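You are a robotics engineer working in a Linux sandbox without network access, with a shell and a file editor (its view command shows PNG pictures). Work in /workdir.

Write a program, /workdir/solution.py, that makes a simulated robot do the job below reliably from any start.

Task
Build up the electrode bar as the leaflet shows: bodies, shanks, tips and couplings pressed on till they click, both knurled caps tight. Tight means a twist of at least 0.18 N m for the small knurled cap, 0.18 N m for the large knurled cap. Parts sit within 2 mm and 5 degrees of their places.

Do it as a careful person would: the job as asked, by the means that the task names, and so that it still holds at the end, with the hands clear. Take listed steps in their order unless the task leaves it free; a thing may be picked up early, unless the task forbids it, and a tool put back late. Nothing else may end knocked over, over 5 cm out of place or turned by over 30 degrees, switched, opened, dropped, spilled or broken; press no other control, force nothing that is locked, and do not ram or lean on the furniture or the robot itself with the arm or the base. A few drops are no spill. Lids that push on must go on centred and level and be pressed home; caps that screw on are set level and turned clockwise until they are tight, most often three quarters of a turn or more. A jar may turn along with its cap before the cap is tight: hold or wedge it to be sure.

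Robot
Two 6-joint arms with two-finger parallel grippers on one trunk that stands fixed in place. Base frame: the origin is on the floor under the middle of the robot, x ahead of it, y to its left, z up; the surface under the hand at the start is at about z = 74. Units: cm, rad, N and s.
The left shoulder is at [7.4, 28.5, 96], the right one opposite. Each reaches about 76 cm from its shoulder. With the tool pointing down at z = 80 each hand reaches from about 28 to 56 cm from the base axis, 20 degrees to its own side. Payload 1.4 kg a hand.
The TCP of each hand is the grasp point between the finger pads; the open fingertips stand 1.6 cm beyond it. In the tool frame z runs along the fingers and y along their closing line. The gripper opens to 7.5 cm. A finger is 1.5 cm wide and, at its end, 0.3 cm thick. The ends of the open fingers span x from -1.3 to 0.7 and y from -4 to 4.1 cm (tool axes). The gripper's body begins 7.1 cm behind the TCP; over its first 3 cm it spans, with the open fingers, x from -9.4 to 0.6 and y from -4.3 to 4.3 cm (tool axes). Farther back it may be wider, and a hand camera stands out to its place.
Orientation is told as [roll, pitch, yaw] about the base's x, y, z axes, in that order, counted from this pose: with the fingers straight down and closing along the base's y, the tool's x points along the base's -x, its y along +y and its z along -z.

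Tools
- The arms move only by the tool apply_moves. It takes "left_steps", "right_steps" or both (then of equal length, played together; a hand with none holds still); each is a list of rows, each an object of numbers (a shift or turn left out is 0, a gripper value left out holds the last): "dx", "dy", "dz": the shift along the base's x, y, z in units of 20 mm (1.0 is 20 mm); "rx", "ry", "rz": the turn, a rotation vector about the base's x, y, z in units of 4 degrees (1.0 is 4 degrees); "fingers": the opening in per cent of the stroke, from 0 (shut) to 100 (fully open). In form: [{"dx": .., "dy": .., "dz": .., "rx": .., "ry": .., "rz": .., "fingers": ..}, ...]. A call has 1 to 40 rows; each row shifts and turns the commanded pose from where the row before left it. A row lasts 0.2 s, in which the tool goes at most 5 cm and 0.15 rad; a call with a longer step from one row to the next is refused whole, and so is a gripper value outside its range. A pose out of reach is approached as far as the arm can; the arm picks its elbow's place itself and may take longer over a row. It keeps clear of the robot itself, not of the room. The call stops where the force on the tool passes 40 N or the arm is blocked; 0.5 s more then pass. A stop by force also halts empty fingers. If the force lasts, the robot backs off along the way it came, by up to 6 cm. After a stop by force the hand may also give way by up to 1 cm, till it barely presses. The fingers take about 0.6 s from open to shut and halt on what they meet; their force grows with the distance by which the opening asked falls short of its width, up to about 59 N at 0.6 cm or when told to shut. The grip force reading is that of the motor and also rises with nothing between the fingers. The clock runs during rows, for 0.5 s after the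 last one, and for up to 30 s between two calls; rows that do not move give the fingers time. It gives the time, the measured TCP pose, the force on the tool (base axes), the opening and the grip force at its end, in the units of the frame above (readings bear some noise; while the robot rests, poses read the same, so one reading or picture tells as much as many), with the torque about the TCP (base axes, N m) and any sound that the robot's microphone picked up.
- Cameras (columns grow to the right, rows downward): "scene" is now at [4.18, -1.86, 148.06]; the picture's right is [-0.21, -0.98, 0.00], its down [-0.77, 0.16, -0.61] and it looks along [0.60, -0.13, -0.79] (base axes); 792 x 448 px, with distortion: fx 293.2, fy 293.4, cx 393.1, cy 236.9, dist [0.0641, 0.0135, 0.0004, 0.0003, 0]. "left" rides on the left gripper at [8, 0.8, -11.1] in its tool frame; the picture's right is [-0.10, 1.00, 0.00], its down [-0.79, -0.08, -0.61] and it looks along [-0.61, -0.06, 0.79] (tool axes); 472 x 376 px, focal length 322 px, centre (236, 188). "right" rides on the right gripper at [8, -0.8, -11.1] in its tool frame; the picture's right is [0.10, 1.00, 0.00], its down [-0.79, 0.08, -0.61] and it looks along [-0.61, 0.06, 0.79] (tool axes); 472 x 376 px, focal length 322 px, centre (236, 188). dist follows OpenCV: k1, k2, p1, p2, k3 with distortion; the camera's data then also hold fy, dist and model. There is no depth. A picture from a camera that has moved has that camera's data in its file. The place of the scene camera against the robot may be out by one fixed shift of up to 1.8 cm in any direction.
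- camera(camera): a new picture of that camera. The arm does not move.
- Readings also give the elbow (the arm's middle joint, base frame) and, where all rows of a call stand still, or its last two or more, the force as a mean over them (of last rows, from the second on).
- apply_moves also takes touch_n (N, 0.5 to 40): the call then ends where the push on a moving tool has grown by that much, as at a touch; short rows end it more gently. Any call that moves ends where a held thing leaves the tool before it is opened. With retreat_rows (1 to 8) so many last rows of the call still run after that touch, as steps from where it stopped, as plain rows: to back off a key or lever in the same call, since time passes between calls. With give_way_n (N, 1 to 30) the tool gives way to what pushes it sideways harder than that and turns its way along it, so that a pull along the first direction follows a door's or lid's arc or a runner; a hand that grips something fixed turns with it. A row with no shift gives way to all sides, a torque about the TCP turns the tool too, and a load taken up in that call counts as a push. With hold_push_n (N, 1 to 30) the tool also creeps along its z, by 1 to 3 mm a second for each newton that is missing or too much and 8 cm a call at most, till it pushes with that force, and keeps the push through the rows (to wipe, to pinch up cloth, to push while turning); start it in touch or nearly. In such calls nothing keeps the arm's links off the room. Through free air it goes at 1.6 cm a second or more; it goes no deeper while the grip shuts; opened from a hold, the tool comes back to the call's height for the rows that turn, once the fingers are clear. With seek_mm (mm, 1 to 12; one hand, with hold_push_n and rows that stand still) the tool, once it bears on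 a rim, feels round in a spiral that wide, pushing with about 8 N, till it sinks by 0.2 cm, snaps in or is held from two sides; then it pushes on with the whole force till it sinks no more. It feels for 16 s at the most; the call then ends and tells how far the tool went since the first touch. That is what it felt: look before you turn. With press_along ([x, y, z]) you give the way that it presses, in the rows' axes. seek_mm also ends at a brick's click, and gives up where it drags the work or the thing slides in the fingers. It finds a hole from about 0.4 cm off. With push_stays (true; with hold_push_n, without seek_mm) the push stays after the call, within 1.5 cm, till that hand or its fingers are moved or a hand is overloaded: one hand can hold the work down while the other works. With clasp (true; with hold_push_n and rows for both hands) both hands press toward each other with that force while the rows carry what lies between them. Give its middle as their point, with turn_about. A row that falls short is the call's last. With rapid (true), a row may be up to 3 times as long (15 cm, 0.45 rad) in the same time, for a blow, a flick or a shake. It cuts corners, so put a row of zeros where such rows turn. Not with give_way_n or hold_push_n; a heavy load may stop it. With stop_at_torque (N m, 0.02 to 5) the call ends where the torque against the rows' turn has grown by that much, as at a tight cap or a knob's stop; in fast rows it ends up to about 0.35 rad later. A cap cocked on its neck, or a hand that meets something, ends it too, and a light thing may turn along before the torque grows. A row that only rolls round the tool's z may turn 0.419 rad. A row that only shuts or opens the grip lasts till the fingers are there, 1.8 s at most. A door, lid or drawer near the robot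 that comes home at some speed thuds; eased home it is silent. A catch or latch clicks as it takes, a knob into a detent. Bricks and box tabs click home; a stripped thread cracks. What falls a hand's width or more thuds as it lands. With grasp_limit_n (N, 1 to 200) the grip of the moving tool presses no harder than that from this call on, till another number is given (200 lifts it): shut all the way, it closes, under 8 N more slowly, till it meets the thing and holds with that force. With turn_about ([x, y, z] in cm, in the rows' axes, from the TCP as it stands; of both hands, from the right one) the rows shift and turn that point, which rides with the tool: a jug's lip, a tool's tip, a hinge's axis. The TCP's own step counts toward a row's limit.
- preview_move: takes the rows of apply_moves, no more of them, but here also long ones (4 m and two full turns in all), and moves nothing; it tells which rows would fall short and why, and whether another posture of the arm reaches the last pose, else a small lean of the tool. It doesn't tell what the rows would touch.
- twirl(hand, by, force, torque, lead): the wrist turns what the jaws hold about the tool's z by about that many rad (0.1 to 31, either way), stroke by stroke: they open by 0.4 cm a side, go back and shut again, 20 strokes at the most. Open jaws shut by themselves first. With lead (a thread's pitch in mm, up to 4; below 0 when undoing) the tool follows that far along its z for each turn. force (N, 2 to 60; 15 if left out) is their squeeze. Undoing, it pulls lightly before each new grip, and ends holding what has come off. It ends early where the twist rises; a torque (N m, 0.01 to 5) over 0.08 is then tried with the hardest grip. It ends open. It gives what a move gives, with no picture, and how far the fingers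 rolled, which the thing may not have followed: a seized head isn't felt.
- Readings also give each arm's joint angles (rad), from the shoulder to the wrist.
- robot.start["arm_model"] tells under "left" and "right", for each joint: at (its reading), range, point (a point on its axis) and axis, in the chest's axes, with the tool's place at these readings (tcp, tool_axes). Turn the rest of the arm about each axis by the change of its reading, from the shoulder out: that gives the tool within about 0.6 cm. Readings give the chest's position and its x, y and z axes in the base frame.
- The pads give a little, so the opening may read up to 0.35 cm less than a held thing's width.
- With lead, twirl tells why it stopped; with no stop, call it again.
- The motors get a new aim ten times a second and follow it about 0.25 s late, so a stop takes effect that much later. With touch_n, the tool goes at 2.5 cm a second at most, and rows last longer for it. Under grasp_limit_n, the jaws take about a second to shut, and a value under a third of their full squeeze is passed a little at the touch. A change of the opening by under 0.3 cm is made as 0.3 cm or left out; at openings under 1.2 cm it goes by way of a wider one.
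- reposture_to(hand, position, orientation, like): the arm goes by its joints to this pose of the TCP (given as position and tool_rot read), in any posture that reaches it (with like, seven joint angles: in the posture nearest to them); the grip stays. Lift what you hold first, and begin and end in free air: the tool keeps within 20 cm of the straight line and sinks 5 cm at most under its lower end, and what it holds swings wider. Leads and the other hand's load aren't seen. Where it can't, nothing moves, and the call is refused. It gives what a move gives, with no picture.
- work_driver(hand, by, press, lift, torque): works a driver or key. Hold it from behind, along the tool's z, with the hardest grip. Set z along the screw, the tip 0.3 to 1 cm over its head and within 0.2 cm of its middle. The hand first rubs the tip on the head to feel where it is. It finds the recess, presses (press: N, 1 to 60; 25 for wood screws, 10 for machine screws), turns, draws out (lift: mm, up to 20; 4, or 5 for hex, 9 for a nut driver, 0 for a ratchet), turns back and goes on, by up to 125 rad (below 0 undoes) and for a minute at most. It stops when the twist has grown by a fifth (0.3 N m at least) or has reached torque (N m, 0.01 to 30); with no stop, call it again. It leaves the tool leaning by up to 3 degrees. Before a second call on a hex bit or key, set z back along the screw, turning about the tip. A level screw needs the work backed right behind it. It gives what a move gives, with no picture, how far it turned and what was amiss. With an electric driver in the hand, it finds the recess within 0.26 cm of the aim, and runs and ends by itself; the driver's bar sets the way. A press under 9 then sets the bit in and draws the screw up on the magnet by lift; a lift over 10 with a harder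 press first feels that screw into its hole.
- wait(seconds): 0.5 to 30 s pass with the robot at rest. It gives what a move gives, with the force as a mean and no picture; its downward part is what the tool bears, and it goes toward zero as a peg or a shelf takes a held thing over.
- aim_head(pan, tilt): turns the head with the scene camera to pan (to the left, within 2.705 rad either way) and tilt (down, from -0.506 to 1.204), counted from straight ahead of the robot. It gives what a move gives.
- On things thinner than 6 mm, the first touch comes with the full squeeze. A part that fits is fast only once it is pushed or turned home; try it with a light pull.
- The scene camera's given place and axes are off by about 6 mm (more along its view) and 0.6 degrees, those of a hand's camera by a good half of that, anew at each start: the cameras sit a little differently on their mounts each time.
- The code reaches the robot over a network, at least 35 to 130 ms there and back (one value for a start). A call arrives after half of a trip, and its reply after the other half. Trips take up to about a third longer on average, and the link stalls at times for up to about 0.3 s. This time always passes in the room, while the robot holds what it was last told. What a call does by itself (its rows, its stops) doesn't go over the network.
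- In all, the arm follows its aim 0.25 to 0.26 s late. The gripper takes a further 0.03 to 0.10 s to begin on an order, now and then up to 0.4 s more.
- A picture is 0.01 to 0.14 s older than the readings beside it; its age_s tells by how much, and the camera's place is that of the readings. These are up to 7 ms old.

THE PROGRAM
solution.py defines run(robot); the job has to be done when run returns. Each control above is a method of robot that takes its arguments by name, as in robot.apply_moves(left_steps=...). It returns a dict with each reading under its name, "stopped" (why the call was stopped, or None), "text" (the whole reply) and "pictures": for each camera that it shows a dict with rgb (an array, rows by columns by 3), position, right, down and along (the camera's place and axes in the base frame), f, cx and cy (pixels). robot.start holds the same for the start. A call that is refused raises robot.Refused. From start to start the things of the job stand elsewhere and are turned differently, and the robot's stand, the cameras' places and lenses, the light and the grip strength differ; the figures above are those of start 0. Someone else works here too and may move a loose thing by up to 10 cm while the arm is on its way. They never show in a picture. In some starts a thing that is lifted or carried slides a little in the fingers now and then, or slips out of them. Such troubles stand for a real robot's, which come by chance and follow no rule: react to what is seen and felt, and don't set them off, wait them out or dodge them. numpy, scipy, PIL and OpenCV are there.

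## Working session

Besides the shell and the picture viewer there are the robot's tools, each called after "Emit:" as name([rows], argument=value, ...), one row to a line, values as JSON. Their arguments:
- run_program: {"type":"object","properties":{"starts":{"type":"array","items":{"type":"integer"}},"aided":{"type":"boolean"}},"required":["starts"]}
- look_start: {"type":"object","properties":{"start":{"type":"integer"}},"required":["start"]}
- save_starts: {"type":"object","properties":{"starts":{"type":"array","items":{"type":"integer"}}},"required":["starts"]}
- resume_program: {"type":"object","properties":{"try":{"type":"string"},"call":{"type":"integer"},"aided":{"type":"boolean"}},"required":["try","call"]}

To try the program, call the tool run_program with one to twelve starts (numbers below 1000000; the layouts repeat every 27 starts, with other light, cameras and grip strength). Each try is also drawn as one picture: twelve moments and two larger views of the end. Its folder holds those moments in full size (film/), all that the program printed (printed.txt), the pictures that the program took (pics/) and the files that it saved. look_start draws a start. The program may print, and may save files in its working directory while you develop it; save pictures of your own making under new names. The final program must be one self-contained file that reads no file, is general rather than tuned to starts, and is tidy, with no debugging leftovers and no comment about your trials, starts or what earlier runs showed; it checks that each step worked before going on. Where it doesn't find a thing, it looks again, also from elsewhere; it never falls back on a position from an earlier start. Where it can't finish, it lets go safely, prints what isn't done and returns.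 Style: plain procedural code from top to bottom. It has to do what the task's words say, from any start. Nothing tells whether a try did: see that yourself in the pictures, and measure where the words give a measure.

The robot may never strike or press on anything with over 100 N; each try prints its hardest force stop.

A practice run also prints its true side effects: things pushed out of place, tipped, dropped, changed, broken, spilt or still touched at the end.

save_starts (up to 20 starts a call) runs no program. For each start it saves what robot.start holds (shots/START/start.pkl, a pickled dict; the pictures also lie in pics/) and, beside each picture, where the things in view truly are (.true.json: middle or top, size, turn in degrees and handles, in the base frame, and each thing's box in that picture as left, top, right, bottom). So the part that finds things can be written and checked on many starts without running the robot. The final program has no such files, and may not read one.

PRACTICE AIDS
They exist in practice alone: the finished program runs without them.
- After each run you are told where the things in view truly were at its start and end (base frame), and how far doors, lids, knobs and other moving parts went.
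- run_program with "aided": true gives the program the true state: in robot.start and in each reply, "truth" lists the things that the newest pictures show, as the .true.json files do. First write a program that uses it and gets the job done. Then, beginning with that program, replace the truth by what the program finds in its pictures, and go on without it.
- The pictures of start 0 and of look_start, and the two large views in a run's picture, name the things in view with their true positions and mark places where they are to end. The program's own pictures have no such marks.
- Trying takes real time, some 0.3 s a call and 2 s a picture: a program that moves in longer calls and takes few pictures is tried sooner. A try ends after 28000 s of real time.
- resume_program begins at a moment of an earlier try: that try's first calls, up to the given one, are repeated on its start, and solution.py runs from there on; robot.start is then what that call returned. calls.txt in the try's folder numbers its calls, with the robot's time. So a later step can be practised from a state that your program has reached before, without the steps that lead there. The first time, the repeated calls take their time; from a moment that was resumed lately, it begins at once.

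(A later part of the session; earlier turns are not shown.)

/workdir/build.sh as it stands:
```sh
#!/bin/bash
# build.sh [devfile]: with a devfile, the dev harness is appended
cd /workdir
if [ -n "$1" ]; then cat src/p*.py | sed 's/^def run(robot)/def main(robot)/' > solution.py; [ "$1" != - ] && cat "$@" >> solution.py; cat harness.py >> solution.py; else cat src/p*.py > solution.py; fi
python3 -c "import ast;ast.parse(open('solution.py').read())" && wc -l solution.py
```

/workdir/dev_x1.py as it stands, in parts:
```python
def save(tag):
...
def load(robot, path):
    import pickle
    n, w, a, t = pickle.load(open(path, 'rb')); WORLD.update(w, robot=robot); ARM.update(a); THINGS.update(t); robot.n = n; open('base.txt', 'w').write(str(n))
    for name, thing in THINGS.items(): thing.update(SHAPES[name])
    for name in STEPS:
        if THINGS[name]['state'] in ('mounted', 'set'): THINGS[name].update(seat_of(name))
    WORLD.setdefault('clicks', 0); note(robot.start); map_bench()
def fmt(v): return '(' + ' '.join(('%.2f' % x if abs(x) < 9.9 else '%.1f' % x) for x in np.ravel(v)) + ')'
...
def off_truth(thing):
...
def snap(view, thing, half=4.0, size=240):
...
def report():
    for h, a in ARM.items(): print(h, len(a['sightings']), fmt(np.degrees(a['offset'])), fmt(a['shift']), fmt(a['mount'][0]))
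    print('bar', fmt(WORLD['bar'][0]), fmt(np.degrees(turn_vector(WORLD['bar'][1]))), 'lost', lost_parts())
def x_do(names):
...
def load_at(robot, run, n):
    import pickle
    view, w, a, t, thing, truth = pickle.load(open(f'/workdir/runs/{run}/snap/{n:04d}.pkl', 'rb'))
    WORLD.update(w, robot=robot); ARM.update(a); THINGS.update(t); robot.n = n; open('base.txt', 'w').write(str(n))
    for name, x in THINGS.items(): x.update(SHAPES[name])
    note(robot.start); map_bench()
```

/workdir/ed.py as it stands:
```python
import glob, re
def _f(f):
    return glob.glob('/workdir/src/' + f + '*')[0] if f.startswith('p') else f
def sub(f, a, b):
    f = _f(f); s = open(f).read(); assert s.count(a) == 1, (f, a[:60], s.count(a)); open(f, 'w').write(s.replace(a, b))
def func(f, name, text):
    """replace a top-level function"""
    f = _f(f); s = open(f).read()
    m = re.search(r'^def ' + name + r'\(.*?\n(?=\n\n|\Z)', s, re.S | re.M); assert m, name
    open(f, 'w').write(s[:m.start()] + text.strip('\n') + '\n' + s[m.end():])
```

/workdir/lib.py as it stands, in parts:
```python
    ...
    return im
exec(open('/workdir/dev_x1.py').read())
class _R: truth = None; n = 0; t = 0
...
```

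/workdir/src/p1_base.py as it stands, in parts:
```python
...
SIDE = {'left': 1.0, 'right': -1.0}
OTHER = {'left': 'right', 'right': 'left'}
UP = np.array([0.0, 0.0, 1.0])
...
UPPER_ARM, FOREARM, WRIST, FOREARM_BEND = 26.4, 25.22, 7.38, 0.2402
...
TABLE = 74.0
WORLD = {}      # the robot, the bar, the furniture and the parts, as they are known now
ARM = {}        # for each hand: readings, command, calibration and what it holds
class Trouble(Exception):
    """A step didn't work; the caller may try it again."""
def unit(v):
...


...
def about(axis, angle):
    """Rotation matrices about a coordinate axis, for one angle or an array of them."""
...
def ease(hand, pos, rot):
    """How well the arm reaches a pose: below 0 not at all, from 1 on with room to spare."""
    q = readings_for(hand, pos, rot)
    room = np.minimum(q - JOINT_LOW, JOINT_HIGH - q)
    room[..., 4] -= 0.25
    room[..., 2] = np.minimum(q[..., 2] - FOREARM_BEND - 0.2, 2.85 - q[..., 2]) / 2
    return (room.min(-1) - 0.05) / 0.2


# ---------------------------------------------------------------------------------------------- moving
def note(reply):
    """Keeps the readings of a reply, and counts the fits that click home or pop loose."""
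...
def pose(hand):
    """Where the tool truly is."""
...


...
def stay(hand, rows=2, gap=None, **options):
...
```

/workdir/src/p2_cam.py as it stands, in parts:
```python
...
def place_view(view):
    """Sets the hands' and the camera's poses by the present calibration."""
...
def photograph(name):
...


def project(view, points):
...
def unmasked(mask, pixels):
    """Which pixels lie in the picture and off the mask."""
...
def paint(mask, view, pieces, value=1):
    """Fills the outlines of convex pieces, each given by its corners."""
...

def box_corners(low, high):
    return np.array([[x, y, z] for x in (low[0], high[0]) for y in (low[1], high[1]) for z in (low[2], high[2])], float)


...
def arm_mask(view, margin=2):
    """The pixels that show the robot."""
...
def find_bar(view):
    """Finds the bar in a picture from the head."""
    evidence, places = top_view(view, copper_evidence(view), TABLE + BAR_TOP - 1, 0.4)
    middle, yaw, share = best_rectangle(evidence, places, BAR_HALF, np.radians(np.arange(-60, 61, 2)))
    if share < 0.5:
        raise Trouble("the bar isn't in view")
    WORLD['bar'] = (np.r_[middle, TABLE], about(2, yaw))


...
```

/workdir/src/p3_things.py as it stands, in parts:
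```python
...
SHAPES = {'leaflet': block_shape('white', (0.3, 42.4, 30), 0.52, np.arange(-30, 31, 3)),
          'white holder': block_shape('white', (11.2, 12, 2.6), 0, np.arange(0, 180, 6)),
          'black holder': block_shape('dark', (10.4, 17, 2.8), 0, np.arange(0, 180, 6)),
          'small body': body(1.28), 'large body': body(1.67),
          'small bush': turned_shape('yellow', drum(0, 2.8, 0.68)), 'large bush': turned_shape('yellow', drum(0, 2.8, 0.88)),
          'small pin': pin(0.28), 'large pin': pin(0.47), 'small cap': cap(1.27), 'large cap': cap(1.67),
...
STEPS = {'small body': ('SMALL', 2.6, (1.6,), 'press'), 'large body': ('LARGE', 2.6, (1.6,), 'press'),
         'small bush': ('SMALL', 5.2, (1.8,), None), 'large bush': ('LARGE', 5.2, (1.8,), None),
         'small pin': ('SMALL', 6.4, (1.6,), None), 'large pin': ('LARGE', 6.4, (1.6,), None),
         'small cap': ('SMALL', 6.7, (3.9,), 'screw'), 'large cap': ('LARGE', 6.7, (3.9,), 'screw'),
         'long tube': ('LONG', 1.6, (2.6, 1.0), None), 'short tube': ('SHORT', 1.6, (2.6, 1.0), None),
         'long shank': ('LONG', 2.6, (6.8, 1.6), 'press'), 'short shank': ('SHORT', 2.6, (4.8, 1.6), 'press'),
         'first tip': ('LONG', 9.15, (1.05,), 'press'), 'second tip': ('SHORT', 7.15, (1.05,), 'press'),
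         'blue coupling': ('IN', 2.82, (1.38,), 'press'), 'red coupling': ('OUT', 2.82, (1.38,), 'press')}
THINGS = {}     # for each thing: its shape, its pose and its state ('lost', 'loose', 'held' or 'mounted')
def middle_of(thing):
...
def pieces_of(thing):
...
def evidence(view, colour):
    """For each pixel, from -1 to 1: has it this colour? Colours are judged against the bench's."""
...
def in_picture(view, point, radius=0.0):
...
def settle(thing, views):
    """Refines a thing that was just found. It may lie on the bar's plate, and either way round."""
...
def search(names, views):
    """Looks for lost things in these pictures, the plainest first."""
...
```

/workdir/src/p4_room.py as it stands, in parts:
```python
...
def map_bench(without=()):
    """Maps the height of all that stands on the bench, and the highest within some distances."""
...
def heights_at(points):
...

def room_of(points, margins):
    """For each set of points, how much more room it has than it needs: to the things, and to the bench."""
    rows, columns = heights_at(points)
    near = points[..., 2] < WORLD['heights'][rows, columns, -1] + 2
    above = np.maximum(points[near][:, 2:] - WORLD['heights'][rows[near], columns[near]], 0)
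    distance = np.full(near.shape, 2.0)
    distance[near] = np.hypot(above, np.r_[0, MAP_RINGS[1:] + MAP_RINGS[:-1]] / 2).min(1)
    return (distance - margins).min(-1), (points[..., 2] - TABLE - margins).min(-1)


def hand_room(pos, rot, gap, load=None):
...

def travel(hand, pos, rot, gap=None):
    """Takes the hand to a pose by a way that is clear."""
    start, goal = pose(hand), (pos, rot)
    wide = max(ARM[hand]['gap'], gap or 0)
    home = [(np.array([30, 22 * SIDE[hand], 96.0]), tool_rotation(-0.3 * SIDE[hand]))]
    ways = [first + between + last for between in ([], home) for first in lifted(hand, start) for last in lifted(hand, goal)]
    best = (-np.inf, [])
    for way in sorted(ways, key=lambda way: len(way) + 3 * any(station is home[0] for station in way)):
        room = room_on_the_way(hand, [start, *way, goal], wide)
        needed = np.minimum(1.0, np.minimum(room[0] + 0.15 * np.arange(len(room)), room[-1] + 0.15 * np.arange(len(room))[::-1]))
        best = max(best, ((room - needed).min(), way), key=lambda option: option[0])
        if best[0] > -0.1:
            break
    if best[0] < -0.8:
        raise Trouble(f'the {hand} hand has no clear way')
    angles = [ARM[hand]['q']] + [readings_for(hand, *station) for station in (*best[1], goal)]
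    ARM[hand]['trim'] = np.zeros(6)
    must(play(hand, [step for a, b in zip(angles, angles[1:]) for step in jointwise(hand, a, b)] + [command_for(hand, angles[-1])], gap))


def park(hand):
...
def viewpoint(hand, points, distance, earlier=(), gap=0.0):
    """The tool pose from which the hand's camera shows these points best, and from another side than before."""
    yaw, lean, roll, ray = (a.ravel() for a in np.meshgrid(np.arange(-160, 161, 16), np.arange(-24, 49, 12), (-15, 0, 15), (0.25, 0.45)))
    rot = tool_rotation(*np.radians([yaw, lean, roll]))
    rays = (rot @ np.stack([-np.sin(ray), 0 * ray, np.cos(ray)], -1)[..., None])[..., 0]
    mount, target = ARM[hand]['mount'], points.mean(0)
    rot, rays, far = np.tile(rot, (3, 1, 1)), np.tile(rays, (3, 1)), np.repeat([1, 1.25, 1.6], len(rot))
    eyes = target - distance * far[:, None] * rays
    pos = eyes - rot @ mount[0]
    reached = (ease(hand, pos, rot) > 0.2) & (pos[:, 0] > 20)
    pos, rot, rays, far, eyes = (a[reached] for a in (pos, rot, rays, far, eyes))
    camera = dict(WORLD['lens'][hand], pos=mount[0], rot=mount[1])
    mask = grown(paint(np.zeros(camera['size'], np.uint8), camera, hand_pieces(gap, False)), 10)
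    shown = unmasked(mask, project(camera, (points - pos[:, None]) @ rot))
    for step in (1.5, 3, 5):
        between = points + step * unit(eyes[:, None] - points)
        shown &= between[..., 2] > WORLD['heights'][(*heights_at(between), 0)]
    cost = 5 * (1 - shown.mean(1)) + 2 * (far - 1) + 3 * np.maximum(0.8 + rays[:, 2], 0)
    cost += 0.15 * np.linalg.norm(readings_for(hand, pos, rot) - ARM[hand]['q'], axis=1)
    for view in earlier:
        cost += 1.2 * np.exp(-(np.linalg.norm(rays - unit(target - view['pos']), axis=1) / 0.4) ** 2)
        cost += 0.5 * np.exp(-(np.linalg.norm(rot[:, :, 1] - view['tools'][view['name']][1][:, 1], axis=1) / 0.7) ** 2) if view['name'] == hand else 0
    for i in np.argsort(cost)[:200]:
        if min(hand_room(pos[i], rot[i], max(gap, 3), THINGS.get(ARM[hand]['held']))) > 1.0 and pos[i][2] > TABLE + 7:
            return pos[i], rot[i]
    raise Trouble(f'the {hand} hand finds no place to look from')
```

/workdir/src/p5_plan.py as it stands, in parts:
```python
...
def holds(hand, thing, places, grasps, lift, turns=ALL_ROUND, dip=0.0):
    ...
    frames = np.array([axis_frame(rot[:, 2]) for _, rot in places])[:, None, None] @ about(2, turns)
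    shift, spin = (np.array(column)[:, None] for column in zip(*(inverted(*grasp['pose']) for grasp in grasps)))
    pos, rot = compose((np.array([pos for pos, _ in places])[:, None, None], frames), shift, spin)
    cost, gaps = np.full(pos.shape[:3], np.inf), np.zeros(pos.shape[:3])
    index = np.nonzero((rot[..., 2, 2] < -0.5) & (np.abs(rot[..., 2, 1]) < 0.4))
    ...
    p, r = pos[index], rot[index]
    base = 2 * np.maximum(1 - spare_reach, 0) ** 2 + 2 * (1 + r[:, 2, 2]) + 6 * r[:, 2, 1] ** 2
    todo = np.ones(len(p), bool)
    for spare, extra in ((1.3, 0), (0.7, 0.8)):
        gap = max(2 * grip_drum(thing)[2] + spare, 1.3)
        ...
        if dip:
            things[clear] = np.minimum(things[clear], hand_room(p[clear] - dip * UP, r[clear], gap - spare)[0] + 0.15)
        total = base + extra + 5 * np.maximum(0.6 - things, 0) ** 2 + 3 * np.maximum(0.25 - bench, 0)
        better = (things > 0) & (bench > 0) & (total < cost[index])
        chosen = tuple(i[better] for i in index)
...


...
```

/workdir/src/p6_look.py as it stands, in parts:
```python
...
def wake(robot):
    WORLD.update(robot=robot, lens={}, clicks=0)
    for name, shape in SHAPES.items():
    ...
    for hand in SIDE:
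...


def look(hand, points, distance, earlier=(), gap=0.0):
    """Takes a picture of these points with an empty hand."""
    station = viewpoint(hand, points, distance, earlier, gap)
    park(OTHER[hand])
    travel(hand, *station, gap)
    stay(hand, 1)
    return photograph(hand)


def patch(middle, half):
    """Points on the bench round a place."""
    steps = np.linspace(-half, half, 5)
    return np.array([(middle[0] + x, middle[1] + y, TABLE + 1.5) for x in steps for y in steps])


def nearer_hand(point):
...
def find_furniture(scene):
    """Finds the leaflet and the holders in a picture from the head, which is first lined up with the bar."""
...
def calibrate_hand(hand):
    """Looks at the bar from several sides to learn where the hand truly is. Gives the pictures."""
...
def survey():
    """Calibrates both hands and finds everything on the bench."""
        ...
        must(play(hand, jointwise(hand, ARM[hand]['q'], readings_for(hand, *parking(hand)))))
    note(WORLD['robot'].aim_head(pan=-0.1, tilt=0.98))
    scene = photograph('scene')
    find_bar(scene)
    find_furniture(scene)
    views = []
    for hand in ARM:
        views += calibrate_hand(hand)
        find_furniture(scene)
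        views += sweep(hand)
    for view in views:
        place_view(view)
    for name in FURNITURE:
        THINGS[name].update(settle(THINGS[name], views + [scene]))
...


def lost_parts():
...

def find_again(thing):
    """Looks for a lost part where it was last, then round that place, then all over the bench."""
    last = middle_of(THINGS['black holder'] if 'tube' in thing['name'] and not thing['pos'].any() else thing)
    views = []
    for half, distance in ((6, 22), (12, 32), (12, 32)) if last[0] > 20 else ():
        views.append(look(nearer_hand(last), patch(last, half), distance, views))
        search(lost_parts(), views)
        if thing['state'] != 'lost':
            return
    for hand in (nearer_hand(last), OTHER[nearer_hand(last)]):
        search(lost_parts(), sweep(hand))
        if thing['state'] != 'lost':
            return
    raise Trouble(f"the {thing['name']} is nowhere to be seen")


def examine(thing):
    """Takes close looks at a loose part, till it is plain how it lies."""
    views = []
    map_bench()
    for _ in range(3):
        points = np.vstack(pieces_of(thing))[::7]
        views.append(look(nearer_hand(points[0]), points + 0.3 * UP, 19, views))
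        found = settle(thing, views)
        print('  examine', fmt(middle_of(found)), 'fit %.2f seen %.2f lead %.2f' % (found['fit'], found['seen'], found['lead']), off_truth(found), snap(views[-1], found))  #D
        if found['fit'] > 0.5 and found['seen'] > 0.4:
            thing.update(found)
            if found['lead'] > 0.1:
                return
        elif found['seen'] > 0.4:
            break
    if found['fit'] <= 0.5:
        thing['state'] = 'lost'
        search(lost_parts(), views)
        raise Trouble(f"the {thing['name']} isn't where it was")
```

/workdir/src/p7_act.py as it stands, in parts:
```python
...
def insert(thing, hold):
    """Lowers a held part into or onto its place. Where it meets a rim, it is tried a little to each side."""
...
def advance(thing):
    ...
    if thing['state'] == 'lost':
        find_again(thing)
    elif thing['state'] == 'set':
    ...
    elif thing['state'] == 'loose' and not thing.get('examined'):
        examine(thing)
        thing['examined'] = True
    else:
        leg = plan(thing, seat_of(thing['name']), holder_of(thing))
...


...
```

```bash
cd /workdir && cp -r src tmp/src_v2 && cat > tmp/e1.py <<'E'
import sys; sys.path.insert(0, '/workdir')
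from ed import *
sub('p1', """    room[..., 2] = np.minimum(q[..., 2] - FOREARM_BEND - 0.2, 2.85 - q[..., 2]) / 2
    return (room.min(-1) - 0.05) / 0.2""", """    room[..., 2] = np.minimum(q[..., 2] - FOREARM_BEND - 0.2, 2.85 - q[..., 2]) / 2
    eye = pos + rot @ ARM[hand]['mount'][0]
    from_trunk = np.hypot(eye[..., 0] - 6, np.maximum(np.abs(eye[..., 1]) - 30, 0)) - 10.5
    return np.minimum((room.min(-1) - 0.05) / 0.2, from_trunk / 2)""")
sub('p3', """'long tube': ('LONG', 1.6, (2.6, 1.0), None), 'short tube': ('SHORT', 1.6, (2.6, 1.0), None),
         'long shank': ('LONG', 2.6, (6.8, 1.6), 'press'), 'short shank': ('SHORT', 2.6, (4.8, 1.6), 'press'),
         'first tip': ('LONG', 9.15, (1.05,), 'press'), 'second tip': ('SHORT', 7.15, (1.05,), 'press'),""",
"""'long tube': ('LONG', 1.3, (2.9, 1.3), None), 'short tube': ('SHORT', 1.3, (2.9, 1.3), None),
         'long shank': ('LONG', 2.6, (6.5, 1.6), 'press'), 'short shank': ('SHORT', 2.6, (4.5, 1.6), 'press'),
         'first tip': ('LONG', 9.2, (0.98,), 'press'), 'second tip': ('SHORT', 7.2, (0.98,), 'press'),""")
# room
sub('p4', """def room_of(points, margins):""", '''def in_sight(points, eyes):
    """Which points are not hidden from these eyes by what stands on the bench."""
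    between = [points + step * unit(eyes - points) for step in (1.5, 3, 5)]
    return np.all([on_ray[..., 2] > WORLD['heights'][(*heights_at(on_ray), 0)] for on_ray in between], axis=0)


def room_of(points, margins):''')
sub('p4', """    shown = unmasked(mask, project(camera, (points - pos[:, None]) @ rot))
    for step in (1.5, 3, 5):
        between = points + step * unit(eyes[:, None] - points)
        shown &= between[..., 2] > WORLD['heights'][(*heights_at(between), 0)]
    cost = 5 * (1 - shown.mean(1)) + 2 * (far - 1) + 3 * np.maximum(0.8 + rays[:, 2], 0)
""", """    shown = unmasked(framed(mask), project(camera, (points - pos[:, None]) @ rot)) & in_sight(points, eyes[:, None])
    cost = 5 * (1 - shown.mean(1)) + 2 * (far - 1) + 3 * np.maximum(0.8 + rays[:, 2], 0) + shunned(hand, pos, rot)
""")
sub('p2', """def box_corners(low, high):""", '''def framed(mask):
    """The mask with a border, in which things are cut off."""
    return np.pad(mask[14:-14, 14:-14], 14, constant_values=1)


def box_corners(low, high):''')
sub('p4', """def travel(hand, pos, rot, gap=None):
    \"\"\"Takes the hand to a pose by a way that is clear.\"\"\"
    start, goal = pose(hand), (pos, rot)
""", '''def shunned(hand, pos, rot):
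    """A cost for poses like those in which something has gone wrong."""
    return sum(3 * (np.linalg.norm((pos - at)[:, :2], axis=1) < 5) * np.exp(-2 * ((rot - turned) ** 2).sum((1, 2)))
               for name, at, turned in WORLD['failed'] if name == hand)


def travel(hand, pos, rot, gap=None):
    """Takes the hand to a pose by a way that is clear."""
    start, goal = pose(hand), (pos, rot)
    WORLD['aim'] = (hand, pos, rot)
''')
sub('p5', """+ 2 * (1 + r[:, 2, 2]) + 6 * r[:, 2, 1] ** 2
""", """+ 2 * (1 + r[:, 2, 2]) + 6 * r[:, 2, 1] ** 2 + shunned(hand, p, r)
""")
sub('p5', """        if dip:
            things[clear] = np.minimum(things[clear], hand_room(p[clear] - dip * UP, r[clear], gap - spare)[0] + 0.15)
""", """        things[clear] = np.minimum(things[clear], hand_room(p[clear] - dip * UP, r[clear], gap - spare)[0] + 0.15)
""")
# looking
sub('p6', "WORLD.update(robot=robot, lens={}, clicks=0)", "WORLD.update(robot=robot, lens={}, clicks=0, failed=[], sweeps=0)")
func('p6', 'look', '''
def look(hand, points, distance, earlier=(), gap=0.0):
    """Takes a picture of these points with an empty hand."""
    park(OTHER[hand])
    for _ in range(4):
        station = viewpoint(hand, points, distance, earlier, gap)
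        try:
            travel(hand, *station, gap)
        except Trouble:
            WORLD['failed'].append(WORLD['aim'])
            continue
        stay(hand, 1)
        return photograph(hand)
    raise Trouble(f"the {hand} hand can't get to a place to look from")
''')
func('p6', 'sweep', '''
def shows(view, points):
    """Which of these points a picture shows well."""
    near = np.linalg.norm(points - view['pos'], axis=1) < 48
    return near & unmasked(framed(arm_mask(view, 10)), project(view, points)) & in_sight(points, view['pos'])


def sweep(hand, views):
    """Adds pictures till each free spot of the bench on this hand's side is in two of them."""
    x, y = np.meshgrid(np.arange(29, 77, 2.5), WORLD['bar'][0][1] + np.arange(-47.5, 46, 2.5))
    spots = np.stack([x, y, np.full(x.shape, TABLE + 1.2)], -1).reshape(-1, 3)
    spots = spots[(spots[:, 1] * SIDE[hand] > 0) & (np.hypot(spots[:, 0] - 6, np.abs(spots[:, 1]) - 30) < 72)]
    spots = spots[WORLD['heights'][(*heights_at(spots), 2)] < TABLE + 1]
    near = np.linalg.norm(spots[:, None] - spots, axis=2) < 13
    shown = [shows(view, spots) for view in views]
    need = 2.0 - sum(shown, np.zeros(len(spots)))
    for _ in range(12):
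        wanted = near @ np.maximum(need, 0) ** 2
        if wanted.max() < 7:
            return
        chosen = near[wanted.argmax()] & (need > 0)
        earlier = [view for view, seen in zip(views, shown) if seen[chosen].mean() > 0.5]
        views.append(look(hand, spots[chosen], (30, 25, 35)[WORLD['sweeps'] % 3], earlier))
        shown.append(shows(views[-1], spots))
        need -= np.maximum(shown[-1], 0.4 * chosen)


def review(view):
    """Loose things are lost where a picture shows the bare bench in their place."""
    bare = evidence(view, 'bench') > 0
    for thing in THINGS.values():
        if thing['state'] == 'loose' and thing['name'] != 'leaflet' and in_picture(view, middle_of(thing)):
            area = paint(np.zeros(bare.shape, np.uint8), view, pieces_of(thing)) > 0
            if np.linalg.norm(middle_of(thing) - view['pos']) < 36 and bare[area].mean() > 0.6:
                print('  review lost', thing['name'], off_truth(thing), snap(view, thing))  #D
                thing['state'] = 'lost'


def look_round():
    """Finds the bar, if it isn't known yet, and the furniture with the head's camera. Gives the picture."""
    for pan in (-0.1, -0.5, 0.3):
        note(WORLD['robot'].aim_head(pan=pan, tilt=0.98))
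        scene = photograph('scene')
        if 'bar' in WORLD or find_bar(scene):
            find_furniture(scene)
            return scene
    raise Trouble('the bar is nowhere to be seen')
''')
sub('p2', """    if share < 0.5:
        raise Trouble("the bar isn't in view")
    WORLD['bar'] = (np.r_[middle, TABLE], about(2, yaw))
""", """    if share > 0.5:
        WORLD['bar'] = (np.r_[middle, TABLE], about(2, yaw))
    return share > 0.5
""")
sub('p2', 'Finds the bar in a picture from the head.', 'Looks for the bar in a picture from the head, and tells whether it is there.')
sub('p6', """    note(WORLD['robot'].aim_head(pan=-0.1, tilt=0.98))
    scene = photograph('scene')
    find_bar(scene)
    find_furniture(scene)
    views = []
    for hand in ARM:
        views += calibrate_hand(hand)
        find_furniture(scene)
        views += sweep(hand)
    for view in views:
        place_view(view)
""", """    scene, views = look_round(), []
    for hand in ARM:
        views += calibrate_hand(hand)
        for view in views:
            place_view(view)
        find_furniture(scene)
        sweep(hand, views)
""")
func('p6', 'find_again', '''
def find_again(thing):
    """Looks for a lost thing where it was last, then round that place, then all over the bench."""
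    last = middle_of(THINGS['black holder'] if 'tube' in thing['name'] and not thing['pos'].any() else thing)
    views = []
    map_bench()
    for half, distance in ((6, 22), (12, 32), (12, 28)) if last[0] > 20 else ():
        views.append(look(nearer_hand(last), patch(last, half), distance, views))
        review(views[-1])
        search(lost_things(), views)
        if thing['state'] != 'lost':
            return
    for hand in ARM:
        park(hand)
    look_round()
    WORLD['sweeps'] += 1
    for hand in (nearer_hand(last), OTHER[nearer_hand(last)]):
        sweep(hand, views)
        search(lost_things(), views)
        if thing['state'] != 'lost':
            return
    raise Trouble(f"the {thing['name']} is nowhere to be seen")
''')
func('p6', 'lost_parts', '''
def lost_things():
    return [name for name, thing in THINGS.items() if thing['state'] == 'lost' and name != 'leaflet']
''')
func('p6', 'examine', '''
def examine(thing):
    """Takes close looks at a loose part, till it is plain how it lies. If it isn't there, it is lost."""
    views = []
    for _ in range(3):
        map_bench()
        points = np.vstack(pieces_of(thing))[::7]
        views.append(look(nearer_hand(points[0]), points + 0.3 * UP, 19, views))
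        review(views[-1])
        found = settle(thing, views)
        print('  examine', fmt(middle_of(found)), 'fit %.2f seen %.2f lead %.2f' % (found['fit'], found['seen'], found['lead']), off_truth(found), snap(views[-1], found))  #D
        plain = found['fit'] > 0.5 and found['seen'] > 0.4
        if plain:
            thing.update(found, state='loose', examined=True)
        if found['lead'] > 0.1 if plain else found['seen'] > 0.4:
            break
    if not plain:
        thing['state'] = 'lost'
    search(lost_things(), views)
''')
sub('p7', """        examine(thing)
        thing['examined'] = True
""", """        examine(thing)
""")
sub('dev_x1.py', "lost_parts()", "lost_things()")
sub('dev_x1.py', "WORLD.setdefault('clicks', 0);", "WORLD.setdefault('clicks', 0); WORLD.setdefault('failed', []); WORLD.setdefault('sweeps', 0);")
sub('dev_x1.py', "    for name, x in THINGS.items(): x.update(SHAPES[name])\n", "    for name, x in THINGS.items(): x.update(SHAPES[name])\n    WORLD.setdefault('failed', []); WORLD.setdefault('sweeps', 0)\n")
E
python3 tmp/e1.py && cat > dev_m.py <<'E'
def main(robot):
    wake(robot); survey(); report(); save('survey')
    for name in STEPS:
        t = THINGS[name]
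        if t['state'] == 'lost': continue
        print('==', name, 't', robot.t, fmt(middle_of(t)), '%.2f' % t['fit'])
        examine(t)
        if 'coupling' in name:
            views = []
            for d in (19, 15, 15):
                points = np.vstack(pieces_of(t))[::7]
                views.append(look(nearer_hand(points[0]), points + 0.3 * UP, d, views)); print('  extra', snap(views[-1], t))
    report(); save('end')
E
./build.sh dev_x1.py dev_m.py
```

```text
1885 solution.py
```

Emit:
run_program(starts=[0,2,4,6,7,8,9,10], aided=true)

```text
start 0: the program ran to its end; ended at 227 s after 138 calls; force stops 0; side effects: none; picture: runs/027_start0/film.png
truly, at the start (base frame, cm): long water tube middle [37.7, 14.8, 78.5], turned -85.0 degrees; short water tube middle [43.7, 15.3, 77.5], turned -85.0 degrees; small insulating bush middle [61.5, -5.6, 75.4], turned 77.0 degrees; small ceramic pin middle [39.1, -44.7, 76.1], turned -174.0 degrees; large insulating bush middle [32.2, -34.3, 75.4], turned 87.0 degrees; large ceramic pin middle [55.6, -10.3, 76.1], turned -76.0 degrees; long copper shank middle [52.4, -0.3, 75.9], turned -21.0 degrees; domed welding tip middle [61.6, -12.0, 75.1], turned -58.0 degrees; short copper shank middle [33.1, -7.4, 75.1], turned -151.0 degrees; domed welding tip middle [34.0, 2.7, 75.1], turned 167.0 degrees; small electrode body middle [48.9, -31.8, 75.3], turned -104.0 degrees; small knurled cap middle [58.8, -25.6, 75.4], turned 68.0 degrees; large electrode body middle [34.1, -19.4, 75.7], turned 45.0 degrees; large knurled cap middle [36.6, -29.0, 75.4], turned -97.0 degrees; blue water coupling middle [40.9, 28.0, 75.0], turned -164.0 degrees; red water coupling middle [57.6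, -17.3, 75.0], turned 178.0 degrees
truly, at the end (base frame, cm): long water tube middle [37.7, 14.8, 78.5], turned -85.0 degrees; short water tube middle [43.7, 15.3, 77.5], turned -85.0 degrees; small insulating bush middle [61.5, -5.6, 75.4], turned 77.0 degrees; small ceramic pin middle [39.1, -44.7, 76.1], turned -174.0 degrees; large insulating bush middle [32.2, -34.3, 75.4], turned 87.0 degrees; large ceramic pin middle [55.6, -10.3, 76.1], turned -76.0 degrees; long copper shank middle [52.4, -0.3, 75.9], turned -21.0 degrees; domed welding tip middle [61.6, -12.0, 75.1], turned -58.0 degrees; short copper shank middle [33.1, -7.4, 75.1], turned -151.0 degrees; domed welding tip middle [34.0, 2.7, 75.1], turned 167.0 degrees; small electrode body middle [48.9, -31.8, 75.3], turned -104.0 degrees; small knurled cap middle [58.8, -25.6, 75.4], turned 68.0 degrees; large electrode body middle [34.1, -19.4, 75.7], turned 45.0 degrees; large knurled cap middle [36.6, -29.0, 75.4], turned -97.0 degrees; blue water coupling middle [40.9, 28.0, 75.0], turned -164.0 degrees; red water coupling middle [57.6, -17.3, 75.0], turned 178.0 degrees

start 2: the program ran to its end; ended at 228 s after 136 calls; force stops 0; side effects: none; picture: runs/027_start2/film.png
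truly, at the start (base frame, cm): long water tube middle [48.1, 16.2, 78.5], turned -92.0 degrees; short water tube middle [54.1, 16.0, 77.5], turned -92.0 degrees; small insulating bush middle [56.8, 3.5, 75.4], turned -40.0 degrees; small ceramic pin middle [39.1, -18.4, 76.1], turned -145.0 degrees; large insulating bush middle [37.7, -4.8, 75.4], turned 48.0 degrees; long copper shank middle [56.7, -4.0, 75.1], turned 29.0 degrees; domed welding tip middle [53.8, 23.3, 75.1], turned -149.0 degrees; short copper shank middle [61.7, -17.3, 75.1], turned 27.0 degrees; domed welding tip middle [39.3, 7.6, 75.1], turned -15.0 degrees; small knurled cap middle [49.6, -53.6, 75.4], turned -73.0 degrees; large electrode body middle [31.0, -25.2, 75.7], turned 18.0 degrees; large knurled cap middle [56.7, -19.5, 75.4], turned -57.0 degrees; blue water coupling middle [38.4, 19.5, 75.0], turned 23.0 degrees; red water coupling middle [50.7, 7.0, 75.0], turned 89.0 degrees; white stem holder middle [54.0, -39.0, 75.3], turned -90.0 degrees; black shank holder middle [54.0, 13.2, 75.4], turned -92.0 degrees
truly, at the end (base frame, cm): long water tube middle [48.1, 16.2, 78.5], turned -92.0 degrees; short water tube middle [54.1, 16.0, 77.5], turned -92.0 degrees; small insulating bush middle [56.8, 3.5, 75.4], turned -40.0 degrees; small ceramic pin middle [39.1, -18.4, 76.1], turned -145.0 degrees; large insulating bush middle [37.7, -4.8, 75.4], turned 48.0 degrees; large ceramic pin middle [61.9, -30.7, 76.1], turned -117.0 degrees; long copper shank middle [56.7, -4.0, 75.1], turned 29.0 degrees; domed welding tip middle [53.8, 23.3, 75.1], turned -149.0 degrees; short copper shank middle [61.7, -17.3, 75.1], turned 27.0 degrees; domed welding tip middle [39.3, 7.6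, 75.1], turned -15.0 degrees; small electrode body middle [62.2, -25.2, 75.3], turned 131.0 degrees; small knurled cap middle [49.6, -53.6, 75.4], turned -73.0 degrees; large electrode body middle [31.0, -25.2, 75.7], turned 18.0 degrees; large knurled cap middle [56.7, -19.5, 75.4], turned -57.0 degrees; blue water coupling middle [38.4, 19.5, 75.0], turned 23.0 degrees; red water coupling middle [50.7, 7.0, 75.0], turned 89.0 degrees

start 4: the program ran to its end; ended at 107 s after 71 calls; force stops 0; side effects: none; picture: runs/027_start4/film.png
truly, at the start (base frame, cm): long water tube middle [43.0, 27.6, 78.5], turned -89.0 degrees; small insulating bush middle [38.9, -34.6, 75.4], turned -122.0 degrees; small ceramic pin middle [69.5, -22.9, 76.1], turned 94.0 degrees; large insulating bush middle [63.0, -16.5, 75.4], turned -33.0 degrees; large ceramic pin middle [38.0, -27.2, 76.1], turned -10.0 degrees; long copper shank middle [36.6, 24.7, 75.1], turned 28.0 degrees; domed welding tip middle [32.7, 25.6, 75.1], turned 13.0 degrees; short copper shank middle [55.3, 9.8, 75.1], turned -98.0 degrees; domed welding tip middle [36.9, -3.0, 75.1], turned 135.0 degrees; small electrode body middle [45.9, -40.5, 75.3], turned -56.0 degrees; small knurled cap middle [58.7, 4.9, 75.4], turned 150.0 degrees; large electrode body middle [64.6, -34.5, 75.7], turned -54.0 degrees; large knurled cap middle [38.3, -14.6, 75.4], turned -143.0 degrees; blue water coupling middle [32.3, 10.3, 75.0], turned -125.0 degrees; red water coupling middle [52.4, 8.3, 75.8], turned -35.0 degrees; black shank holder middle [49.0, 24.9, 75.4], turned -89.0 degrees
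truly, at the end (base frame, cm): long water tube middle [43.0, 27.6, 78.5], turned -89.0 degrees; short water tube middle [49.0, 27.7, 77.5], turned -89.0 degrees; small insulating bush middle [38.9, -34.6, 75.4], turned -122.0 degrees; small ceramic pin middle [69.5, -22.9, 76.1], turned 94.0 degrees; large insulating bush middle [63.0, -16.5, 75.4], turned -33.0 degrees; large ceramic pin middle [38.0, -27.2, 76.1], turned -10.0 degrees; long copper shank middle [36.6, 24.7, 75.1], turned 28.0 degrees; domed welding tip middle [32.7, 25.6, 75.1], turned 13.0 degrees; short copper shank middle [55.3, 9.8, 75.1], turned -98.0 degrees; domed welding tip middle [36.9, -3.0, 75.1], turned 135.0 degrees; small electrode body middle [45.9, -40.5, 75.3], turned -56.0 degrees; small knurled cap middle [58.7, 4.9, 75.4], turned 150.0 degrees; large electrode body middle [64.6, -34.5, 75.7], turned -54.0 degrees; large knurled cap middle [38.3, -14.6, 75.4], turned -143.0 degrees; blue water coupling middle [32.3, 10.3, 75.0], turned -125.0 degrees; red water coupling middle [52.4, 8.3, 75.8], turned -35.0 degrees
CRASH

start 6: the program ran to its end; ended at 239 s after 146 calls; force stops 0; side effects: none; picture: runs/027_start6/film.png
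truly, at the start (base frame, cm): long water tube middle [43.1, 19.1, 78.5], turned -93.0 degrees; small insulating bush middle [37.0, -30.9, 75.4], turned -128.0 degrees; small ceramic pin middle [52.1, -16.3, 76.9], turned -106.0 degrees; large insulating bush middle [35.1, -1.1, 75.4], turned -165.0 degrees; large ceramic pin middle [42.8, -38.4, 76.1], turned 180.0 degrees; long copper shank middle [37.7, -7.7, 75.1], turned 171.0 degrees; domed welding tip middle [58.3, 6.1, 75.1], turned -120.0 degrees; short copper shank middle [49.1, 27.9, 75.1], turned 104.0 degrees; domed welding tip middle [30.2, -0.5, 75.1], turned -133.0 degrees; small electrode body middle [62.0, -49.4, 75.3], turned 142.0 degrees; small knurled cap middle [43.3, -29.5, 75.4], turned -80.0 degrees; large electrode body middle [36.5, -22.6, 75.7], turned -112.0 degrees; large knurled cap middle [38.0, -36.0, 75.4], turned 36.0 degrees; blue water coupling middle [35.4, 21.7, 75.0], turned 178.0 degrees; red water coupling middle [56.9, -6.6, 75.0], turned -135.0 degrees; black shank holder middle [48.9, 15.9, 75.4], turned -93.0 degrees
truly, at the end (base frame, cm): long water tube middle [43.0, 19.3, 78.5], turned -93.0 degrees; short water tube middle [49.1, 18.7, 77.5], turned -93.0 degrees; small insulating bush middle [37.0, -30.9, 75.4], turned -128.0 degrees; small ceramic pin middle [52.1, -16.3, 76.9], turned -106.0 degrees; large insulating bush middle [35.1, -1.1, 75.4], turned -165.0 degrees; long copper shank middle [37.7, -7.7, 75.1], turned 171.0 degrees; domed welding tip middle [58.3, 6.1, 75.1], turned -120.0 degrees; short copper shank middle [49.1, 27.9, 75.1], turned 104.0 degrees; domed welding tip middle [30.2, -0.5, 75.1], turned -133.0 degrees; small knurled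 cap middle [43.3, -29.5, 75.4], turned -80.0 degrees; large electrode body middle [36.5, -22.6, 75.7], turned -112.0 degrees; large knurled cap middle [38.0, -36.0, 75.4], turned 36.0 degrees; blue water coupling middle [35.4, 21.7, 75.0], turned 178.0 degrees; red water coupling middle [56.9, -6.6, 75.0], turned -135.0 degrees; leaflet middle [74.0, -0.4, 87.3], turned -86.0 degrees; black shank holder middle [48.9, 15.9, 75.4], turned -93.0 degrees

start 7: the program ran to its end; ended at 241 s after 149 calls; force stops 0; side effects: none; picture: runs/027_start7/film.png
truly, at the start (base frame, cm): small insulating bush middle [58.4, -17.8, 75.4], turned 75.0 degrees; small ceramic pin middle [54.3, -30.4, 77.1], turned 95.0 degrees; large insulating bush middle [47.2, -26.6, 75.4], turned 92.0 degrees; large ceramic pin middle [64.8, 7.5, 76.1], turned -39.0 degrees; long copper shank middle [42.9, 41.1, 75.1], turned 103.0 degrees; domed welding tip middle [46.9, 30.4, 75.1], turned 24.0 degrees; short copper shank middle [74.2, 35.9, 75.1], turned -1.0 degrees; domed welding tip middle [37.7, 9.2, 75.1], turned -7.0 degrees; small electrode body middle [53.5, -22.4, 75.3], turned 1.0 degrees; small knurled cap middle [39.8, 14.3, 75.4], turned 36.0 degrees; large electrode body middle [59.0, 6.6, 75.7], turned -77.0 degrees; large knurled cap middle [39.6, 1.4, 75.4], turned -134.0 degrees; blue water coupling middle [39.2, 25.6, 75.0], turned -140.0 degrees; red water coupling middle [45.8, 17.4, 75.0], turned -118.0 degrees; white stem holder middle [60.2, -28.1, 75.3], turned -72.0 degrees; black shank holder middle [61.2, 36.0, 75.4], turned -102.0 degrees
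truly, at the end (base frame, cm): long water tube middle [55.9, 40.0, 78.5], turned -102.0 degrees; small insulating bush middle [58.4, -17.8, 75.4], turned 75.0 degrees; small ceramic pin middle [54.3, -30.4, 77.1], turned 95.0 degrees; large insulating bush middle [47.2, -26.6, 75.4], turned 92.0 degrees; large ceramic pin middle [64.8, 7.5, 76.1], turned -39.0 degrees; long copper shank middle [42.9, 41.1, 75.1], turned 103.0 degrees; domed welding tip middle [46.9, 30.4, 75.1], turned 24.0 degrees; domed welding tip middle [37.7, 9.2, 75.1], turned -7.0 degrees; small electrode body middle [53.5, -22.4, 75.3], turned 1.0 degrees; small knurled cap middle [39.8, 14.3, 75.4], turned 36.0 degrees; large electrode body middle [59.0, 6.6, 75.7], turned -77.0 degrees; large knurled cap middle [39.6, 1.4, 75.4], turned -134.0 degrees; blue water coupling middle [39.2, 25.6, 75.0], turned -140.0 degrees; red water coupling middle [45.8, 17.4, 75.0], turned -118.0 degrees; black shank holder middle [61.2, 36.0, 75.4], turned -102.0 degrees; leaflet middle [79.8, 3.7, 87.3], turned -95.0 degrees

start 8: the program ran to its end; ended at 222 s after 135 calls; force stops 0; side effects: none; picture: runs/027_start8/film.png
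truly, at the start (base frame, cm): small insulating bush middle [41.5, -32.4, 75.4], turned 26.0 degrees; small ceramic pin middle [49.0, -9.8, 76.9], turned -66.0 degrees; large insulating bush middle [55.8, -25.2, 75.4], turned 24.0 degrees; large ceramic pin middle [66.0, -17.5, 76.1], turned -155.0 degrees; long copper shank middle [46.4, 9.4, 75.1], turned -79.0 degrees; domed welding tip middle [74.8, 24.0, 75.1], turned -99.0 degrees; short copper shank middle [34.6, 1.6, 75.1], turned -103.0 degrees; domed welding tip middle [41.6, -16.1, 75.1], turned 174.0 degrees; small electrode body middle [49.5, -31.5, 75.3], turned -78.0 degrees; small knurled cap middle [36.5, -15.5, 75.4], turned -171.0 degrees; large electrode body middle [35.3, -29.6, 75.7], turned -83.0 degrees; large knurled cap middle [56.9, -44.0, 75.4], turned 8.0 degrees; blue water coupling middle [42.1, 28.3, 75.0], turned 134.0 degrees; red water coupling middle [65.5, -8.6, 75.0], turned -130.0 degrees; white stem holder middle [59.0, -34.0, 75.3], turned -90.0 degrees; black shank holder middle [57.1, 24.7, 75.4], turned -104.0 degrees
truly, at the end (base frame, cm): long water tube middle [52.0, 28.9, 78.5], turned -104.0 degrees; short water tube middle [57.8, 27.4, 77.5], turned -104.0 degrees; small ceramic pin middle [49.0, -9.8, 76.9], turned -66.0 degrees; large insulating bush middle [55.8, -25.2, 75.4], turned 24.0 degrees; large ceramic pin middle [66.0, -17.5, 76.1], turned -155.0 degrees; long copper shank middle [46.4, 9.4, 75.1], turned -79.0 degrees; domed welding tip middle [74.8, 24.0, 75.1], turned -99.0 degrees; short copper shank middle [34.6, 1.6, 75.1], turned -103.0 degrees; domed welding tip middle [41.6, -16.1, 75.1], turned 174.0 degrees; small knurled cap middle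 [36.5, -15.5, 75.4], turned -171.0 degrees; large electrode body middle [35.3, -29.6, 75.7], turned -83.0 degrees; blue water coupling middle [42.1, 28.3, 75.0], turned 134.0 degrees; red water coupling middle [65.5, -8.6, 75.0], turned -130.0 degrees; leaflet middle [83.7, -5.9, 87.3], turned -102.0 degrees; white stem holder middle [59.0, -34.0, 75.3], turned -90.0 degrees; black shank holder middle [57.1, 24.7, 75.4], turned -104.0 degrees

start 9: the program ran to its end; ended at 241 s after 142 calls; force stops 0; side effects: none; picture: runs/027_start9/film.png
truly, at the start (base frame, cm): long water tube middle [53.7, 38.7, 78.5], turned -98.0 degrees; small insulating bush middle [61.9, 13.3, 75.4], turned -124.0 degrees; small ceramic pin middle [37.0, 11.9, 76.1], turned -131.0 degrees; large insulating bush middle [75.5, -18.8, 75.4], turned -5.0 degrees; large ceramic pin middle [63.2, -32.8, 76.1], turned -127.0 degrees; long copper shank middle [43.3, 14.4, 75.1], turned -97.0 degrees; domed welding tip middle [67.0, 18.9, 75.1], turned -113.0 degrees; short copper shank middle [67.8, 1.8, 75.1], turned 17.0 degrees; domed welding tip middle [43.2, 5.8, 75.1], turned -158.0 degrees; small electrode body middle [40.1, -29.5, 75.3], turned -112.0 degrees; small knurled cap middle [62.5, -8.6, 75.4], turned 103.0 degrees; large electrode body middle [44.2, -21.9, 75.7], turned 65.0 degrees; large knurled cap middle [42.2, -10.1, 75.4], turned -169.0 degrees; blue water coupling middle [40.9, 33.3, 75.0], turned -12.0 degrees; red water coupling middle [61.9, 6.9, 75.0], turned 103.0 degrees; black shank holder middle [59.2, 35.0, 75.4], turned -98.0 degrees
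truly, at the end (base frame, cm): small insulating bush middle [61.9, 13.3, 75.4], turned -124.0 degrees; small ceramic pin middle [37.0, 11.9, 76.1], turned -131.0 degrees; large insulating bush middle [75.5, -18.8, 75.4], turned -5.0 degrees; large ceramic pin middle [63.2, -32.8, 76.1], turned -127.0 degrees; long copper shank middle [43.3, 14.4, 75.1], turned -97.0 degrees; domed welding tip middle [67.0, 18.9, 75.1], turned -113.0 degrees; short copper shank middle [67.8, 1.8, 75.1], turned 17.0 degrees; domed welding tip middle [43.2, 5.8, 75.1], turned -158.0 degrees; small electrode body middle [40.1, -29.5, 75.3], turned -112.0 degrees; small knurled cap middle [62.5, -8.6, 75.4], turned 103.0 degrees; large electrode body middle [44.2, -21.9, 75.7], turned 65.0 degrees; large knurled cap middle [42.2, -10.1, 75.4], turned -169.0 degrees; red water coupling middle [61.9, 6.9, 75.0], turned 103.0 degrees; leaflet middle [81.9, 5.3, 87.3], turned -91.0 degrees; black shank holder middle [59.2, 35.0, 75.4], turned -98.0 degrees; white stem holder middle [59.0, -24.0, 75.3], turned -90.0 degrees

start 10: the program ran to its end; ended at 227 s after 140 calls; force stops 0; side effects: none; picture: runs/027_start10/film.png
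truly, at the start (base frame, cm): small insulating bush middle [44.3, -34.2, 75.4], turned 7.0 degrees; small ceramic pin middle [64.4, -15.7, 76.1], turned 10.0 degrees; large insulating bush middle [37.0, 20.3, 75.4], turned -167.0 degrees; large ceramic pin middle [54.7, -40.4, 76.1], turned -40.0 degrees; long copper shank middle [37.4, 1.4, 75.1], turned -122.0 degrees; domed welding tip middle [46.4, 28.0, 75.1], turned 49.0 degrees; short copper shank middle [54.3, 3.5, 75.4], turned 51.0 degrees; domed welding tip middle [39.4, 39.1, 75.1], turned 67.0 degrees; small electrode body middle [37.5, -26.0, 75.3], turned -141.0 degrees; small knurled cap middle [65.8, -34.0, 75.4], turned 132.0 degrees; large electrode body middle [34.1, -31.6, 75.7], turned 162.0 degrees; large knurled cap middle [61.3, -11.2, 75.4], turned -171.0 degrees; blue water coupling middle [38.2, 26.9, 75.0], turned 120.0 degrees; red water coupling middle [61.9, 7.6, 75.0], turned 79.0 degrees; black shank holder middle [59.1, 28.3, 75.4], turned -92.0 degrees; white stem holder middle [54.0, -29.0, 75.3], turned -90.0 degrees
truly, at the end (base frame, cm): long water tube middle [53.2, 31.3, 78.5], turned -92.0 degrees; short water tube middle [59.2, 31.1, 77.5], turned -92.0 degrees; small insulating bush middle [44.3, -34.2, 75.4], turned 7.0 degrees; small ceramic pin middle [64.4, -15.7, 76.1], turned 10.0 degrees; large insulating bush middle [37.0, 20.3, 75.4], turned -167.0 degrees; large ceramic pin middle [54.7, -40.4, 76.1], turned -40.0 degrees; long copper shank middle [37.4, 1.4, 75.1], turned -122.0 degrees; domed welding tip middle [46.4, 28.0, 75.1], turned 49.0 degrees; short copper shank middle [54.3, 3.5, 75.4], turned 51.0 degrees; small electrode body middle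 [37.5, -26.0, 75.3], turned -141.0 degrees; small knurled cap middle [65.8, -34.0, 75.4], turned 132.0 degrees; large electrode body middle [34.1, -31.6, 75.7], turned 162.0 degrees; large knurled cap middle [61.3, -11.2, 75.4], turned -171.0 degrees; blue water coupling middle [38.2, 26.9, 75.0], turned 120.0 degrees; red water coupling middle [61.9, 7.6, 75.0], turned 79.0 degrees; black shank holder middle [59.1, 28.3, 75.4], turned -92.0 degrees
```

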